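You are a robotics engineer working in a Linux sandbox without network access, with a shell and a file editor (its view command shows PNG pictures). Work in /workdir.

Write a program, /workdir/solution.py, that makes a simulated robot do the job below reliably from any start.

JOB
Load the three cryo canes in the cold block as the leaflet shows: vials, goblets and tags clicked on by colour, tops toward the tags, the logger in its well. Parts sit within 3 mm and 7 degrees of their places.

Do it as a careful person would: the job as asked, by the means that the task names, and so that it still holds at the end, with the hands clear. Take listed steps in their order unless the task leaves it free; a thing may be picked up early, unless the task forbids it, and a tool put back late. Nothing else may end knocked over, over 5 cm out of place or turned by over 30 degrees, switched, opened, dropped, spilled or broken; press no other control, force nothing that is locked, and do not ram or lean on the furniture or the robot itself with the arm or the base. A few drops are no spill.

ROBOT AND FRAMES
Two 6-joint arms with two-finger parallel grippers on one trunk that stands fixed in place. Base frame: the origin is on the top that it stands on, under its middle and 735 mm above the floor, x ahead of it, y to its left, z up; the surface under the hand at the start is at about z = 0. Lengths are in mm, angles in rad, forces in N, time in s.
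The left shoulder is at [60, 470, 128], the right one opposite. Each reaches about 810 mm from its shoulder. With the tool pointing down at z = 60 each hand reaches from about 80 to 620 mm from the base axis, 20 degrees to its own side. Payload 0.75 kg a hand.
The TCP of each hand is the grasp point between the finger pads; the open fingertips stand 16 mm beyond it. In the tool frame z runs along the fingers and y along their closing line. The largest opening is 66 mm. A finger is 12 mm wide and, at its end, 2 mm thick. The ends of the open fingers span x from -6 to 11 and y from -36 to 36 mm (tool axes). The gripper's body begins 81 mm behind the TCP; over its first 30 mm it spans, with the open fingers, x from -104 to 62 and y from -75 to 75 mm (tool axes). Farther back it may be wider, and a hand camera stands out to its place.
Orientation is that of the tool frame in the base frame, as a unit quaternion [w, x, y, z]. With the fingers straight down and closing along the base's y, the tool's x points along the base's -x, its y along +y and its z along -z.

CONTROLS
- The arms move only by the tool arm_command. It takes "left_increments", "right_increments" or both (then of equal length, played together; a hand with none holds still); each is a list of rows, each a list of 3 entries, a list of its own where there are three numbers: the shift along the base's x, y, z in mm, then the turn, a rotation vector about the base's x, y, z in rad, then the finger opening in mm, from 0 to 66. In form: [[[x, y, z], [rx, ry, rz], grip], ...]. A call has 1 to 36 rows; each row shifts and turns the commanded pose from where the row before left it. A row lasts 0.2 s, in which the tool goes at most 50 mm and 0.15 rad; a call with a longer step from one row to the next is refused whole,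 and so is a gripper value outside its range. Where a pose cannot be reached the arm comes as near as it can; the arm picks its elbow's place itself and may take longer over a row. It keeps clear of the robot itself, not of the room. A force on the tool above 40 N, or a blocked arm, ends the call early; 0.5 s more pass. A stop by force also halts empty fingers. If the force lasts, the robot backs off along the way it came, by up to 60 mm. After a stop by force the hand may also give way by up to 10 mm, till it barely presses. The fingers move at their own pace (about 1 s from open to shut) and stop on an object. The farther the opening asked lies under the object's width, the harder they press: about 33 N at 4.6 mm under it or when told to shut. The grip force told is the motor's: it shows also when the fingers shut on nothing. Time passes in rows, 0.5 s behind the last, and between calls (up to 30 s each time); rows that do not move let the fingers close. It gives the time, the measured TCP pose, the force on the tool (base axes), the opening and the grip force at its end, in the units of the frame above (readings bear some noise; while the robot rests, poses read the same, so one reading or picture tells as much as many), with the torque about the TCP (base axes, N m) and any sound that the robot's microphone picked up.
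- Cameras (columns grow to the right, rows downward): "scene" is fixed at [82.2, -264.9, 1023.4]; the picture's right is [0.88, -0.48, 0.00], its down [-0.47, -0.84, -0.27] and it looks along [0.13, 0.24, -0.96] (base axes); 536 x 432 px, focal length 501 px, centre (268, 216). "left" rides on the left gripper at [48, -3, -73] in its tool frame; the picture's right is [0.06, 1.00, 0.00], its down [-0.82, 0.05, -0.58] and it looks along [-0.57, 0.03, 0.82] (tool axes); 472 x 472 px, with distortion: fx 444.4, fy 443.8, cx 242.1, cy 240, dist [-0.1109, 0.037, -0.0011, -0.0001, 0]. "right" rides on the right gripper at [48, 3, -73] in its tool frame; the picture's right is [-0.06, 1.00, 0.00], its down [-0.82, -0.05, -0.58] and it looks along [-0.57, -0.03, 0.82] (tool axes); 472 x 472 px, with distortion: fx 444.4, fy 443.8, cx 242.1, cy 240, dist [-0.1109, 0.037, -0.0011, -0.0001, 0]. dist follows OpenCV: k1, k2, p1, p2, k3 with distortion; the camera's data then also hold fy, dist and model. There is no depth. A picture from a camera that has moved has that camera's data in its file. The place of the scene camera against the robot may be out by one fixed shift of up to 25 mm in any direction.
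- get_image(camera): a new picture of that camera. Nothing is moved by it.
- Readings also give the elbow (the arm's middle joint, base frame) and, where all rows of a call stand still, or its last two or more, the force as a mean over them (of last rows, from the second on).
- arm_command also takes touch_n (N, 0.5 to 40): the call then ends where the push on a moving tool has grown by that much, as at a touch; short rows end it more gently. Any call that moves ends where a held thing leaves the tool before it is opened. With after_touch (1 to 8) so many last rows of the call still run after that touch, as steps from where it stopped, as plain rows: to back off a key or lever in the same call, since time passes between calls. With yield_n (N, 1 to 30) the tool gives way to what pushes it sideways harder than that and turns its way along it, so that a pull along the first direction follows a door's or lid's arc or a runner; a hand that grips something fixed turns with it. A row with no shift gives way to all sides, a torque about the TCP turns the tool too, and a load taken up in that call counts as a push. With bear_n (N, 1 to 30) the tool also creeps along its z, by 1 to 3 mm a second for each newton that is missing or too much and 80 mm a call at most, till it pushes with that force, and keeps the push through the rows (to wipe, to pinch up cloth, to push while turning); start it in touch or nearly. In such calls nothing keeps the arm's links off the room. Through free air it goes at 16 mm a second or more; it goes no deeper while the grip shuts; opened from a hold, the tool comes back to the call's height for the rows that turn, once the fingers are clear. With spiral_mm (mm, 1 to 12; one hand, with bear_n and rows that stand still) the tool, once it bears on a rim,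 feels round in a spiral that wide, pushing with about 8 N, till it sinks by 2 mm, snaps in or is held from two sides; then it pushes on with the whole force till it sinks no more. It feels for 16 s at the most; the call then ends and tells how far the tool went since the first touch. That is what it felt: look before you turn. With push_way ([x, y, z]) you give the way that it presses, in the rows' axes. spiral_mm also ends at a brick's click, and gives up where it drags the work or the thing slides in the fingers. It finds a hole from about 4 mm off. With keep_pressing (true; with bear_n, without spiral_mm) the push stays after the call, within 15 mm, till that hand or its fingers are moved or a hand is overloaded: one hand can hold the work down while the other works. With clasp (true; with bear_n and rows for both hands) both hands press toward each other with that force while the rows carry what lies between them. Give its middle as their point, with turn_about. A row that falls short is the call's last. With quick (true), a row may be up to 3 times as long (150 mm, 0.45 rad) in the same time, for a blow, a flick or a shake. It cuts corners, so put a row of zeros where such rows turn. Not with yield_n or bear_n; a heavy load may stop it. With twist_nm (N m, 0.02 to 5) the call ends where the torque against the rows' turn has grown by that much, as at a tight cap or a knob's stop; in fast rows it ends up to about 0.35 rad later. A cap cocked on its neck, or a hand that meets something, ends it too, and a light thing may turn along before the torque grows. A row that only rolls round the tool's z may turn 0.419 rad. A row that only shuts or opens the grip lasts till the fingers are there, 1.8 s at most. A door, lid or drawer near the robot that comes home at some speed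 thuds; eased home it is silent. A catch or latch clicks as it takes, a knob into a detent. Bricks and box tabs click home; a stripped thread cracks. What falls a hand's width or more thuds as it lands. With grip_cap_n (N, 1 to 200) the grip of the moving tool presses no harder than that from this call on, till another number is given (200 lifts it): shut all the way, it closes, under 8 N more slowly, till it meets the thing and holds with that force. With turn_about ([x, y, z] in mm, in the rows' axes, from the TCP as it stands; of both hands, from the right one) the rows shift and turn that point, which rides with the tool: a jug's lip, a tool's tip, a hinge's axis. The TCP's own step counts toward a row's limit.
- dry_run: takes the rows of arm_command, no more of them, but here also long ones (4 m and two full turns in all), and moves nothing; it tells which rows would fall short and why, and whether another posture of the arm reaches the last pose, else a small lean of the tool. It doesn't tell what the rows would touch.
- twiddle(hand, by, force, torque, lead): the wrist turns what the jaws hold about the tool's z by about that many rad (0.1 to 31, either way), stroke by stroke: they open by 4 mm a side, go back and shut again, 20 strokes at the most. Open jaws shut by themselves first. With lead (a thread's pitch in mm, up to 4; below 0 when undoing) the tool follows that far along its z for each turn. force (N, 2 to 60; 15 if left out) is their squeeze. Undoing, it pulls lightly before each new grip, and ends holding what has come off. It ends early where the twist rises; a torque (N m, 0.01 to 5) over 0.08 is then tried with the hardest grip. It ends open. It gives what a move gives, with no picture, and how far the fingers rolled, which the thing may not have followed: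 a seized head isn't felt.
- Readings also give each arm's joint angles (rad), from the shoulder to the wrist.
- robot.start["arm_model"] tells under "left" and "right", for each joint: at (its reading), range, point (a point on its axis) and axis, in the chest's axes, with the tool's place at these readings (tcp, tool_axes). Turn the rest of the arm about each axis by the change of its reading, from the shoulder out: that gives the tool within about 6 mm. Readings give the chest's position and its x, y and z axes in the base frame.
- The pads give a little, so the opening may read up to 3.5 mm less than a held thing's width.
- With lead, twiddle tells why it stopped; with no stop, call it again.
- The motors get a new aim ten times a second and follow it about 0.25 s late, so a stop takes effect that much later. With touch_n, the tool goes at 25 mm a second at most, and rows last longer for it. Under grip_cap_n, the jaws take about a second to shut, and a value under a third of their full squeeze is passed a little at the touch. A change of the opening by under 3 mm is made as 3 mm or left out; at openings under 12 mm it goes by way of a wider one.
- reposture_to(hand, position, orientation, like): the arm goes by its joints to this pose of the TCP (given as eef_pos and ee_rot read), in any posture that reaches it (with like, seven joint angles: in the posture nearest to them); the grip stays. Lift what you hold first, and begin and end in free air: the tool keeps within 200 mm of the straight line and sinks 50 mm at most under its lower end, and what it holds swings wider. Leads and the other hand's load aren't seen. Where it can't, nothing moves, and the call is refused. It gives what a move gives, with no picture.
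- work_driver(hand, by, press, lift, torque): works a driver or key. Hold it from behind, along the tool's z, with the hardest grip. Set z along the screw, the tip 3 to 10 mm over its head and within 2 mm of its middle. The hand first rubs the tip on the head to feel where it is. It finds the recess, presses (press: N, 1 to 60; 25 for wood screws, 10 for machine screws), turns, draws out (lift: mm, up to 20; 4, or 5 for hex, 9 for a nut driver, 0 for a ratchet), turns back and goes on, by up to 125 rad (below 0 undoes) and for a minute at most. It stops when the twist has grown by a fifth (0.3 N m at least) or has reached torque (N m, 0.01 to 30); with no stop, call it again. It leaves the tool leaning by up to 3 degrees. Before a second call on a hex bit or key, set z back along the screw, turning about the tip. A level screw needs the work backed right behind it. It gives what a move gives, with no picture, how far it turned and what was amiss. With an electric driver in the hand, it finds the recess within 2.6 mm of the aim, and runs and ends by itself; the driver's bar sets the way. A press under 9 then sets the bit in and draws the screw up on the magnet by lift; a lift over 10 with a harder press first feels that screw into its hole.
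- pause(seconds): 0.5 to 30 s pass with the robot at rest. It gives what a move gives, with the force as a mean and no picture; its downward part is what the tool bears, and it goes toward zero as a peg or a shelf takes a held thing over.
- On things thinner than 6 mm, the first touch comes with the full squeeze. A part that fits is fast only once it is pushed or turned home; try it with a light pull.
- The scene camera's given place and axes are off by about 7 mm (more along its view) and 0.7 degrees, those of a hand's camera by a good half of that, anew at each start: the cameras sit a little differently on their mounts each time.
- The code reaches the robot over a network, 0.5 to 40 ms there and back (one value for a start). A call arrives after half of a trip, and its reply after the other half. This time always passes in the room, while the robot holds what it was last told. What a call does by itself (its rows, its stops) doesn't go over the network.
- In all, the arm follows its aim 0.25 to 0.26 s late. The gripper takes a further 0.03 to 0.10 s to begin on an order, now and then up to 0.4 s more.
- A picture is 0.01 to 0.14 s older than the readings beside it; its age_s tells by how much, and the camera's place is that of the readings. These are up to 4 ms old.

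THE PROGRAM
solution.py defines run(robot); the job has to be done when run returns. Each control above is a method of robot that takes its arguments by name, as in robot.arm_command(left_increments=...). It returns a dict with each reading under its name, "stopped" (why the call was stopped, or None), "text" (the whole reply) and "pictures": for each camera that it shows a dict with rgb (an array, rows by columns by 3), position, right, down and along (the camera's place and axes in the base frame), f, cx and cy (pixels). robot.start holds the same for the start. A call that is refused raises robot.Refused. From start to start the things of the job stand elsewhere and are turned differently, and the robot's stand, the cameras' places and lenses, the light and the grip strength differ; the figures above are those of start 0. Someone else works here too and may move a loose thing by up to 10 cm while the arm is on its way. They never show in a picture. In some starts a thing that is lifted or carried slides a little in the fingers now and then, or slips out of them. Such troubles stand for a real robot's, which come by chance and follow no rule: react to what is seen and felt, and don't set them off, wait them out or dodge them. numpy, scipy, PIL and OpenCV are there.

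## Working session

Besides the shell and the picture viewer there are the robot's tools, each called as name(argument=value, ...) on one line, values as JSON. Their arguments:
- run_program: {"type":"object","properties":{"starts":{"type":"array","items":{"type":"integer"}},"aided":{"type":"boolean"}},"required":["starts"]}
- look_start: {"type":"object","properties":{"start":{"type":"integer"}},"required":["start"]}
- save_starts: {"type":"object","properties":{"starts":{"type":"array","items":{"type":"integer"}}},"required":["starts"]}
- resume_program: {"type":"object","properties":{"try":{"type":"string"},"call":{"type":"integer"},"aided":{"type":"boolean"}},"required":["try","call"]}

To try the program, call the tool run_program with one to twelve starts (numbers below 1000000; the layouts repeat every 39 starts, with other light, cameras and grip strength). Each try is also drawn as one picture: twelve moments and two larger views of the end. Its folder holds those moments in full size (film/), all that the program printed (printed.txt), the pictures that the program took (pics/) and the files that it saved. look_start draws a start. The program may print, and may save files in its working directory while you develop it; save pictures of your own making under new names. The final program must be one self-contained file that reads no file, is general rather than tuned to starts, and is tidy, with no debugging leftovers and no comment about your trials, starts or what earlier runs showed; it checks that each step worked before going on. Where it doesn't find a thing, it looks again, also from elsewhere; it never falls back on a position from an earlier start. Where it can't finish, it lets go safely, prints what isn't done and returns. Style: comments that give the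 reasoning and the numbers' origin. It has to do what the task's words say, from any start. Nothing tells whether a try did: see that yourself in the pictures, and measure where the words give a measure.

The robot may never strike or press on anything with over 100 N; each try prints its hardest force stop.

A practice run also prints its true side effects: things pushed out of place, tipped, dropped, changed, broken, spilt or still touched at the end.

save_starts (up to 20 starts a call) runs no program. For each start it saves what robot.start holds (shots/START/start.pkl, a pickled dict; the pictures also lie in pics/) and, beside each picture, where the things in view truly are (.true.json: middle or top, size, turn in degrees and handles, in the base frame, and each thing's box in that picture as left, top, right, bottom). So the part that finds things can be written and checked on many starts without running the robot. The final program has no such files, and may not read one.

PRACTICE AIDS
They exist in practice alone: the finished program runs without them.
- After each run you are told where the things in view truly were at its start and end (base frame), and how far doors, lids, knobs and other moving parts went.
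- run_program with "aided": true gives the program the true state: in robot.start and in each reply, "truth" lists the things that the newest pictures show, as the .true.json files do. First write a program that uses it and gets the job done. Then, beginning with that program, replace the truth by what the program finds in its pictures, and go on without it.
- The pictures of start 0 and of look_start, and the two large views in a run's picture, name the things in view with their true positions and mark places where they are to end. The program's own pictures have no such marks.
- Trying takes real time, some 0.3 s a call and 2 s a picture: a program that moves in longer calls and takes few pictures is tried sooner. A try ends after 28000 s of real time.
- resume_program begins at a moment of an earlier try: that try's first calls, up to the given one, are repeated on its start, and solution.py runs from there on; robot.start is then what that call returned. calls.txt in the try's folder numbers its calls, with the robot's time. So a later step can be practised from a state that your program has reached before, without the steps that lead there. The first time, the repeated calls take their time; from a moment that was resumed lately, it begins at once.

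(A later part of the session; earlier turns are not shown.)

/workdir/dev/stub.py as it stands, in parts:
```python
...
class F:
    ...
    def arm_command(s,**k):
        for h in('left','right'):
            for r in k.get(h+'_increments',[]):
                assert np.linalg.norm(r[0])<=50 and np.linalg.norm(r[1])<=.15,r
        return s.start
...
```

```bash
mkdir -p /workdir/src; cd /workdir; cat > src/10_head.py <<'E'
"""Load three cryo canes in the cold block as the leaflet shows.

All poses are 4 x 4 matrices in the kit's frame: z up from the table, the lanes along y with their
colour marks toward +y, x away from the robot. Lengths are in mm, angles in rad, forces in N.

The arms' readings are degrees off the truth, so every hand picture is matched against a model of
the kit, and each match corrects a model of that arm's errors. The sizes of the kit and its parts
were measured by matching this model to hand pictures taken from many sides.
"""
import itertools

import cv2
import numpy as np
from scipy.linalg import block_diag
from scipy.ndimage import gaussian_filter1d, maximum_filter1d
from scipy.spatial.transform import Rotation


# ---------------------------------------------------------------- geometry

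def rot_x(a):
    c, s = np.cos(a), np.sin(a)
    return np.array([[1.0, 0, 0], [0, c, -s], [0, s, c]])


def rot_y(a):
    c, s = np.cos(a), np.sin(a)
    return np.array([[c, 0, s], [0, 1.0, 0], [-s, 0, c]])


def rot_z(a):
    c, s = np.cos(a), np.sin(a)
    return np.array([[c, -s, 0], [s, c, 0], [0, 0, 1.0]])


def pose(place=(0, 0, 0), turn=None):
    T = np.eye(4)
    T[:3, 3] = place
    if turn is not None:
        T[:3, :3] = turn
    return T


def inverse(T):
    return pose(-T[:3, :3].T @ T[:3, 3], T[:3, :3].T)


def apply(T, points):
    return np.asarray(points, float) @ T[:3, :3].T + T[:3, 3]


def nudge(T, step):
    """T shifted by step[:3] and turned about its own origin by the rotation vector step[3:]."""
    return pose(T[:3, 3] + step[:3], cv2.Rodrigues(np.array(step[3:], float))[0] @ T[:3, :3])


def gap(A, B):
    """The step that nudges B to A."""
    return np.r_[A[:3, 3] - B[:3, 3], Rotation.from_matrix(A[:3, :3] @ B[:3, :3].T).as_rotvec()]


def raised(T, height):
    return pose((0, 0, height)) @ T


def unit(v):
    return v / (np.linalg.norm(v, axis=-1, keepdims=True) + 1e-12)


def spread(mm, degrees):
    """Covariance of a pose step from standard deviations (one for all axes, or one each)."""
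    return np.diag(np.r_[np.ones(3) * mm, np.ones(3) * np.radians(degrees)] ** 2)


def hand_turn(yaw, lean=0.0):
    """Fingers down, the camera looking along the heading yaw, the tips leaning that way by lean."""
    return rot_z(yaw) @ rot_y(np.pi - lean)


class Trouble(Exception):
    """A step did not work out; the caller looks again and retries."""

E
cat > src/20_arm.py <<'E'

# ---------------------------------------------------------------- the arms

SIDES = {'left': -1.0, 'right': 1.0}
# Link lengths and joint ranges as robot.start["arm_model"] gives them.
UPPER_ARM = np.array([59.55, 0.0, 300.0])
FOREARM, HAND = 300.0, 199.7
LOWEST = np.array([-3.054, -1.815, 0.035, -3.054, -1.83, -3.054])
HIGHEST = np.array([3.054, 1.222, 3.107, 3.054, 2.199, 3.054])
# Planned postures stay clear of the stops, of the stretched elbow and of the straight wrist.
PLAN_LOWEST = np.array([-1.6, -1.3, 0.55, -2.6, 0.2, -2.97])
PLAN_HIGHEST = np.array([1.9, 1.15, 2.85, 2.6, 2.12, 2.97])
# "The hand's pose" is always that of the point midway between the fingertips, with the tool's axes.
TIP = pose((3.6, 0, 16.2))
# Joint stiffness in N m per rad, from the force that a commanded overshoot makes on the block.
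STIFFNESS = np.array([90.0, 500.0, 450.0, 22.0, 70.0, 22.0])
# A joint breaks loose and stops again within about this much of where it is sent.
JUDDER = np.array([1.5, 2.0, 2.5, 2.5, 3.5, 2.5]) * 1e-3


def shoulder(side):
    return np.array([60.0, -470.0 * side, 128.0])


def chain(side, q):
    """The TCP's pose, the joints' axes and a point on each, in the base frame."""
    turn = rot_z(side * q[0])
    upper = turn @ rot_y(q[1])
    fore = upper @ rot_y(q[2])
    roll = fore @ rot_z(side * q[3])
    tool = roll @ rot_y(q[4]) @ rot_z(side * q[5])
    root = shoulder(side)
    elbow = root + upper @ UPPER_ARM
    wrist = elbow + FOREARM * fore[:, 2]
    axes = np.array([side * turn[:, 2], turn[:, 1], turn[:, 1],
                     side * fore[:, 2], roll[:, 1], side * tool[:, 2]])
    points = np.array([root, root, elbow, wrist, wrist, wrist])
    return pose(wrist + HAND * tool[:, 2], tool), axes, points


def joints_for(side, tcp):
    """The elbow-up posture for a pose of the TCP, or None if it is out of reach."""
    wrist = tcp[:3, 3] - HAND * tcp[:3, 2] - shoulder(side)
    upper, crank = np.linalg.norm(UPPER_ARM), np.arctan2(UPPER_ARM[0], UPPER_ARM[2])
    cosine = (wrist @ wrist - upper ** 2 - FOREARM ** 2) / (2 * upper * FOREARM)
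    if abs(cosine) > 1:
        return None
    bend, heading = np.arccos(cosine), np.arctan2(wrist[1], wrist[0])
    lift = (np.arctan2(np.hypot(wrist[0], wrist[1]), wrist[2]) - crank
            - np.arctan2(FOREARM * np.sin(bend), upper + FOREARM * cosine))
    rest = (rot_z(heading) @ rot_y(lift + bend + crank)).T @ tcp[:3, :3]
    return np.array([side * heading, lift, bend + crank, side * np.arctan2(rest[1, 2], rest[0, 2]),
                     np.arccos(np.clip(rest[2, 2], -1, 1)), side * np.arctan2(rest[2, 1], -rest[2, 0])])


def jacobian(side, q, at=TIP):
    tcp, axes, points = chain(side, q)
    return np.r_[np.cross(axes, (tcp @ at)[:3, 3] - points).T, axes.T]


def weight_torques(side, q):
    """Rough torques of the arm's own weight (N m); only their trend with the posture matters."""
    tcp, axes, points = chain(side, q)
    masses = np.array([points[2], points[3], points[3] + 110 * tcp[:3, 2]])
    newtons = np.array([[8, 7, 9]] * 2 + [[0, 7, 9]] + [[0, 0, 9]] * 3)
    levers = np.einsum('jm,jmc->jc', newtons, masses[None] - points[:, None]) / 1000
    return levers[:, 0] * axes[:, 1] - levers[:, 1] * axes[:, 0]


class Calibration:
    """Kalman filter for where each hand truly is in the kit's frame, given its joint readings.

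    The state is the robot's pose and, for each arm, six groups of six: the error of its foot, the
    joints' offsets, gain errors and flex under weight, the error of the hand's seat, and a local
    rest that fades as the arm moves on.
    """
    USUAL = np.array([0.7, 0.2, 1.8, 0.0, 1.2, 0.0])
    LOCAL = spread(0.9, 0.25)
    FADE = 0.6  # joint travel over which the local rest is forgotten

    def __init__(self, base, doubt):
        self.base = base
        per_arm = block_diag(spread(1.5, 0.2), np.diag(np.array([10, 20, 25, 45, 45, 45]) ** 2 / 1e6),
                             np.eye(6) * 0.006 ** 2, np.diag(np.array([0, 1, 1.5, 3, 3, 0]) ** 2 / 1e6),
                             spread(1.5, 0.5), self.LOCAL)
        self.cov = block_diag(doubt, per_arm, per_arm)
        self.state = np.zeros(len(self.cov))
        self.last_seen = {}

    @staticmethod
    def rows(side):
        return np.r_[0:6, np.arange(36) + (6 if side < 0 else 42)]

    def hand(self, side, q, state=None):
        state = self.state[self.rows(side)] if state is None else state
        robot, foot, offset, gain, flex, seat, local = state.reshape(7, 6)
        true_q = q + offset + gain * (q - self.USUAL) + flex * weight_torques(side, q)
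        root = pose(shoulder(side))
        hand = nudge(root, foot) @ inverse(root) @ chain(side, true_q)[0] @ nudge(TIP, seat)
        return nudge(nudge(self.base, robot) @ hand, local)

    def expect(self, side, q, mount):
        """The camera's expected pose, its covariance, and its slope in the state."""
        local = self.rows(side)[-6:]
        keep = np.exp(-(np.linalg.norm((q - self.last_seen.get(side, q)) * [1, 1, 1, .4, .4, .3])
                        / self.FADE) ** 1.5)
        self.last_seen[side] = q.copy()
        self.state[local] *= keep
        self.cov[local] *= keep
        self.cov[:, local] *= keep
        self.cov[np.ix_(local, local)] += (1 - keep ** 2) * self.LOCAL + spread(0.25, 0.06)
        rows = self.rows(side)
        camera = self.hand(side, q) @ mount
        slope = np.zeros((6, len(self.state)))
        for row, step in zip(rows, np.eye(len(rows)) * 1e-5):
            slope[:, row] = gap(self.hand(side, q, self.state[rows] + step) @ mount, camera) * 1e5
        return camera, slope @ self.cov @ slope.T, slope

    def correct(self, side, q, mount, slope, camera, cov):
        """Take over a camera pose and covariance that were fitted with expect()'s as the prior."""
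        prior = slope @ self.cov @ slope.T
        gain = self.cov @ slope.T @ np.linalg.inv(prior)
        for _ in range(3):
            self.state += gain @ gap(camera, self.hand(side, q) @ mount)
        self.cov -= gain @ (prior - cov) @ gain.T
        self.cov = (self.cov + self.cov.T) / 2


class Arm:
    """One arm. The robot takes only steps of its commanded pose, so that pose is tracked here.

    A soft joint with friction rests behind its command: by its sag, plus or minus a dead band,
    depending on the way it last moved. Both grow with its load and are learned from each free move.
    """

    def __init__(self, robot, name):
        self.robot, self.name, self.side = robot, name, SIDES[name]
        self.calibration = None
        self.mount = None
        self.grip = 66.0
        self.sounds = []
        self.read(robot.start)
        self.command = self.q.copy()
        # Per joint, in mrad: constant, sag per N m, dead band, dead band per N m.
        self.lag_terms = np.array([[0, 0, 2, 0], [0, -2.2, 5, 1.1], [0, -1.7, 4, 0.8],
                                   [0, -8, 4, 0], [0, -8, 4, 0], [0, 0, 2.5, 0]], float)
        self.lag_cov = np.tile(np.diag([2.0, 0.7, 2.0, 0.5]) ** 2, (6, 1, 1))

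    def read(self, reply):
        self.reply = reply
        q = np.delete(np.array(reply[self.name + '_joint angles'], float), 2)
        # The TCP's place is given more finely than the joint angles are, so let it refine them.
        J = jacobian(self.side, q, np.eye(4))[:3]
        miss = np.array(reply[self.name + '_eef_pos']) - chain(self.side, q)[0][:3, 3]
        self.q = q + J.T @ np.linalg.solve(J @ J.T + 2e4 * np.eye(3), miss)
        self.opening = float(reply[self.name + '_opening'])
        self.force = np.array(reply.get(self.name + '_mean force', reply[self.name + '_contact_force']))

    def hand(self, q=None):
        return self.calibration.hand(self.side, self.q if q is None else q)

    def posture(self, hand):
        """The joint readings at which the hand truly has this pose, or None if there are none."""
        base = nudge(self.calibration.base, self.calibration.state[:6])
        tcp = inverse(base) @ hand @ inverse(TIP)
        for _ in range(3):
            q = joints_for(self.side, tcp)
            if q is None:
                return None
            tcp = tcp @ TIP @ inverse(self.hand(q)) @ hand @ inverse(TIP)
        q = joints_for(self.side, tcp)
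        if q is None or np.any(q < LOWEST + 0.03) or np.any(q > HIGHEST - 0.03):
            return None
        return q

    def lag_basis(self, q, way):
        load = weight_torques(self.side, q)
        return np.c_[np.ones(6), load, way, way * np.abs(load)]

    def lag(self, q, way):
        return (self.lag_basis(q, way) * self.lag_terms).sum(1) / 1000

    def learn_lag(self, moved):
        basis = self.lag_basis(self.q, np.sign(moved))
        surprise = 1000 * (self.command - self.q - self.lag(self.q, np.sign(moved)))
        for j in np.flatnonzero((np.abs(moved) > 0.012) & (np.abs(surprise) < 20)):
            cov = self.lag_cov[j] + np.diag([0.3, 0.02, 0.2, 0.02]) ** 2
            gain = cov @ basis[j] / (basis[j] @ cov @ basis[j] + (1000 * JUDDER[j]) ** 2)
            self.lag_terms[j] += gain * surprise[j]
            self.lag_cov[j] = cov - np.outer(gain, basis[j] @ cov)

    def anchor(self, q):
        """Make the commanded pose known: this control sets it outright."""
        tcp = chain(self.side, q)[0]
        turn = np.roll(Rotation.from_matrix(tcp[:3, :3]).as_quat(), 1)
        self.read(self.robot.reposture_to(hand=self.name, position=tcp[:3, 3].tolist(),
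                                          orientation=turn.tolist(), like=np.insert(q, 2, 0).tolist()))
        self.command = q.copy()

    def send(self, commands, rest=0):
        """Step the command through these postures, one row each unless a row would be too long."""
        rows, last = [], self.command
        for command in commands:
            command = np.clip(command, LOWEST + 0.005, HIGHEST - 0.005)
            for count in itertools.count(1):
                tcps = [chain(self.side, last + (command - last) * k / count)[0] for k in range(count + 1)]
                steps = np.array([gap(b, a) for a, b in zip(tcps, tcps[1:])])
                if (np.linalg.norm(steps.reshape(-1, 2, 3), axis=2) < [45, 0.145]).all():
                    break
            rows += [[step[:3].tolist(), step[3:].tolist(), self.grip] for step in steps]
            last = command
        rows += [[[0, 0, 0], [0, 0, 0], self.grip]] * rest
        for first in range(0, len(rows), 36):
            self.read(self.robot.arm_command(**{self.name + '_increments': rows[first:first + 36]}))
            if self.reply['stopped']:
                # After a stop the robot takes the measured pose as the commanded one.
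                self.command = self.q.copy()
                return False
        self.command = last
        return True

    def follow(self, postures, rest=0):
        """Move through these joint readings, with each joint commanded ahead by its lag."""
        q, command, commands, moved = self.q, self.command, [], np.zeros(6)
        for goal in postures:
            moving = np.abs(goal - q) > 1e-3
            way = np.sign(goal - q)
            if not commands:
                # Take up most of the dead bands first, so that all joints start together.
                ready = q + self.lag(q, 0.6 * way)
                commands.append(np.where(moving & (way * (ready - command) > 0), ready, command))
            command = np.where(moving, goal + self.lag(goal, way), command)
            moved = np.where(moving, goal - q + moved * (np.sign(moved) == way), moved)
            q = np.where(moving, goal, q)
            commands.append(command)
        if not self.send(commands, rest):
            raise Trouble(f'the {self.name} arm was stopped: {self.reply["stopped"]}')
        return moved

    def slide(self, goal, step=12.0, free=True, rest=0):
        """Move the hand to goal along a straight line, about step mm a row."""
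        start = self.hand()
        way = gap(goal, start)
        count = int(max(np.linalg.norm(way[:3]) / step, np.linalg.norm(way[3:]) / 0.1)) + 1
        postures = [self.posture(nudge(start, way * (k + 1) / count)) for k in range(count)]
        if any(q is None for q in postures):
            raise Trouble(f'out of the {self.name} arm\'s reach')
        moved = self.follow(postures, rest)
        if free:
            self.learn_lag(moved)

    def settle(self, goal, within, lever=25.0, tries=8):
        """Trim the pose till it is within so many mm, a turn counting as it does at lever mm.

        Every joint that moves adds its judder, so only those are moved that are worth it.
        """
        weights = np.array([1, 1, 0.7, lever, lever, lever])
        to_base = np.kron(np.eye(2), self.calibration.base[:3, :3].T)
        for attempt in range(tries + 1):
            error = weights * (to_base @ gap(goal, self.hand()))
            if np.linalg.norm(error) < within or attempt == tries:
                return np.linalg.norm(error)
            J = weights[:, None] * jacobian(self.side, self.q)
            best = np.inf
            for chosen in itertools.product((0, 1), repeat=6):
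                if any(chosen):
                    part = J * chosen
                    trial = np.linalg.solve(part.T @ part + 200 * np.eye(6), part.T @ error)
                    cost = np.sum((error - J @ trial) ** 2) + np.sum((part * JUDDER) ** 2)
                    if cost < best:
                        best, step = cost, trial
            way = np.sign(step)
            # A joint that stuck short of its aim is pushed on by at least what it still lacks.
            push = np.maximum(way * (self.q + step + self.lag(self.q, way) - self.command), np.abs(step))
            if not self.send([self.command + way * push]):
                raise Trouble(f'the {self.name} arm was stopped: {self.reply["stopped"]}')

    def set_grip(self, opening):
        self.grip = float(opening)
        self.send([], rest=1)

    def bear(self, goal, newtons):
        """Command the hand to goal and as far beyond as presses straight down with that force."""
        q = self.posture(goal)
        if q is None:
            raise Trouble(f'out of the {self.name} arm\'s reach')
        beyond = jacobian(self.side, q)[2] * -newtons / 1000 / STIFFNESS
        way = np.clip((q + beyond - self.q) / 0.004, -1, 1)
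        command = q + beyond + self.lag(q, way)
        return self.send([(self.command + command) / 2, command], rest=3)

E
```

```text
(no output)
```

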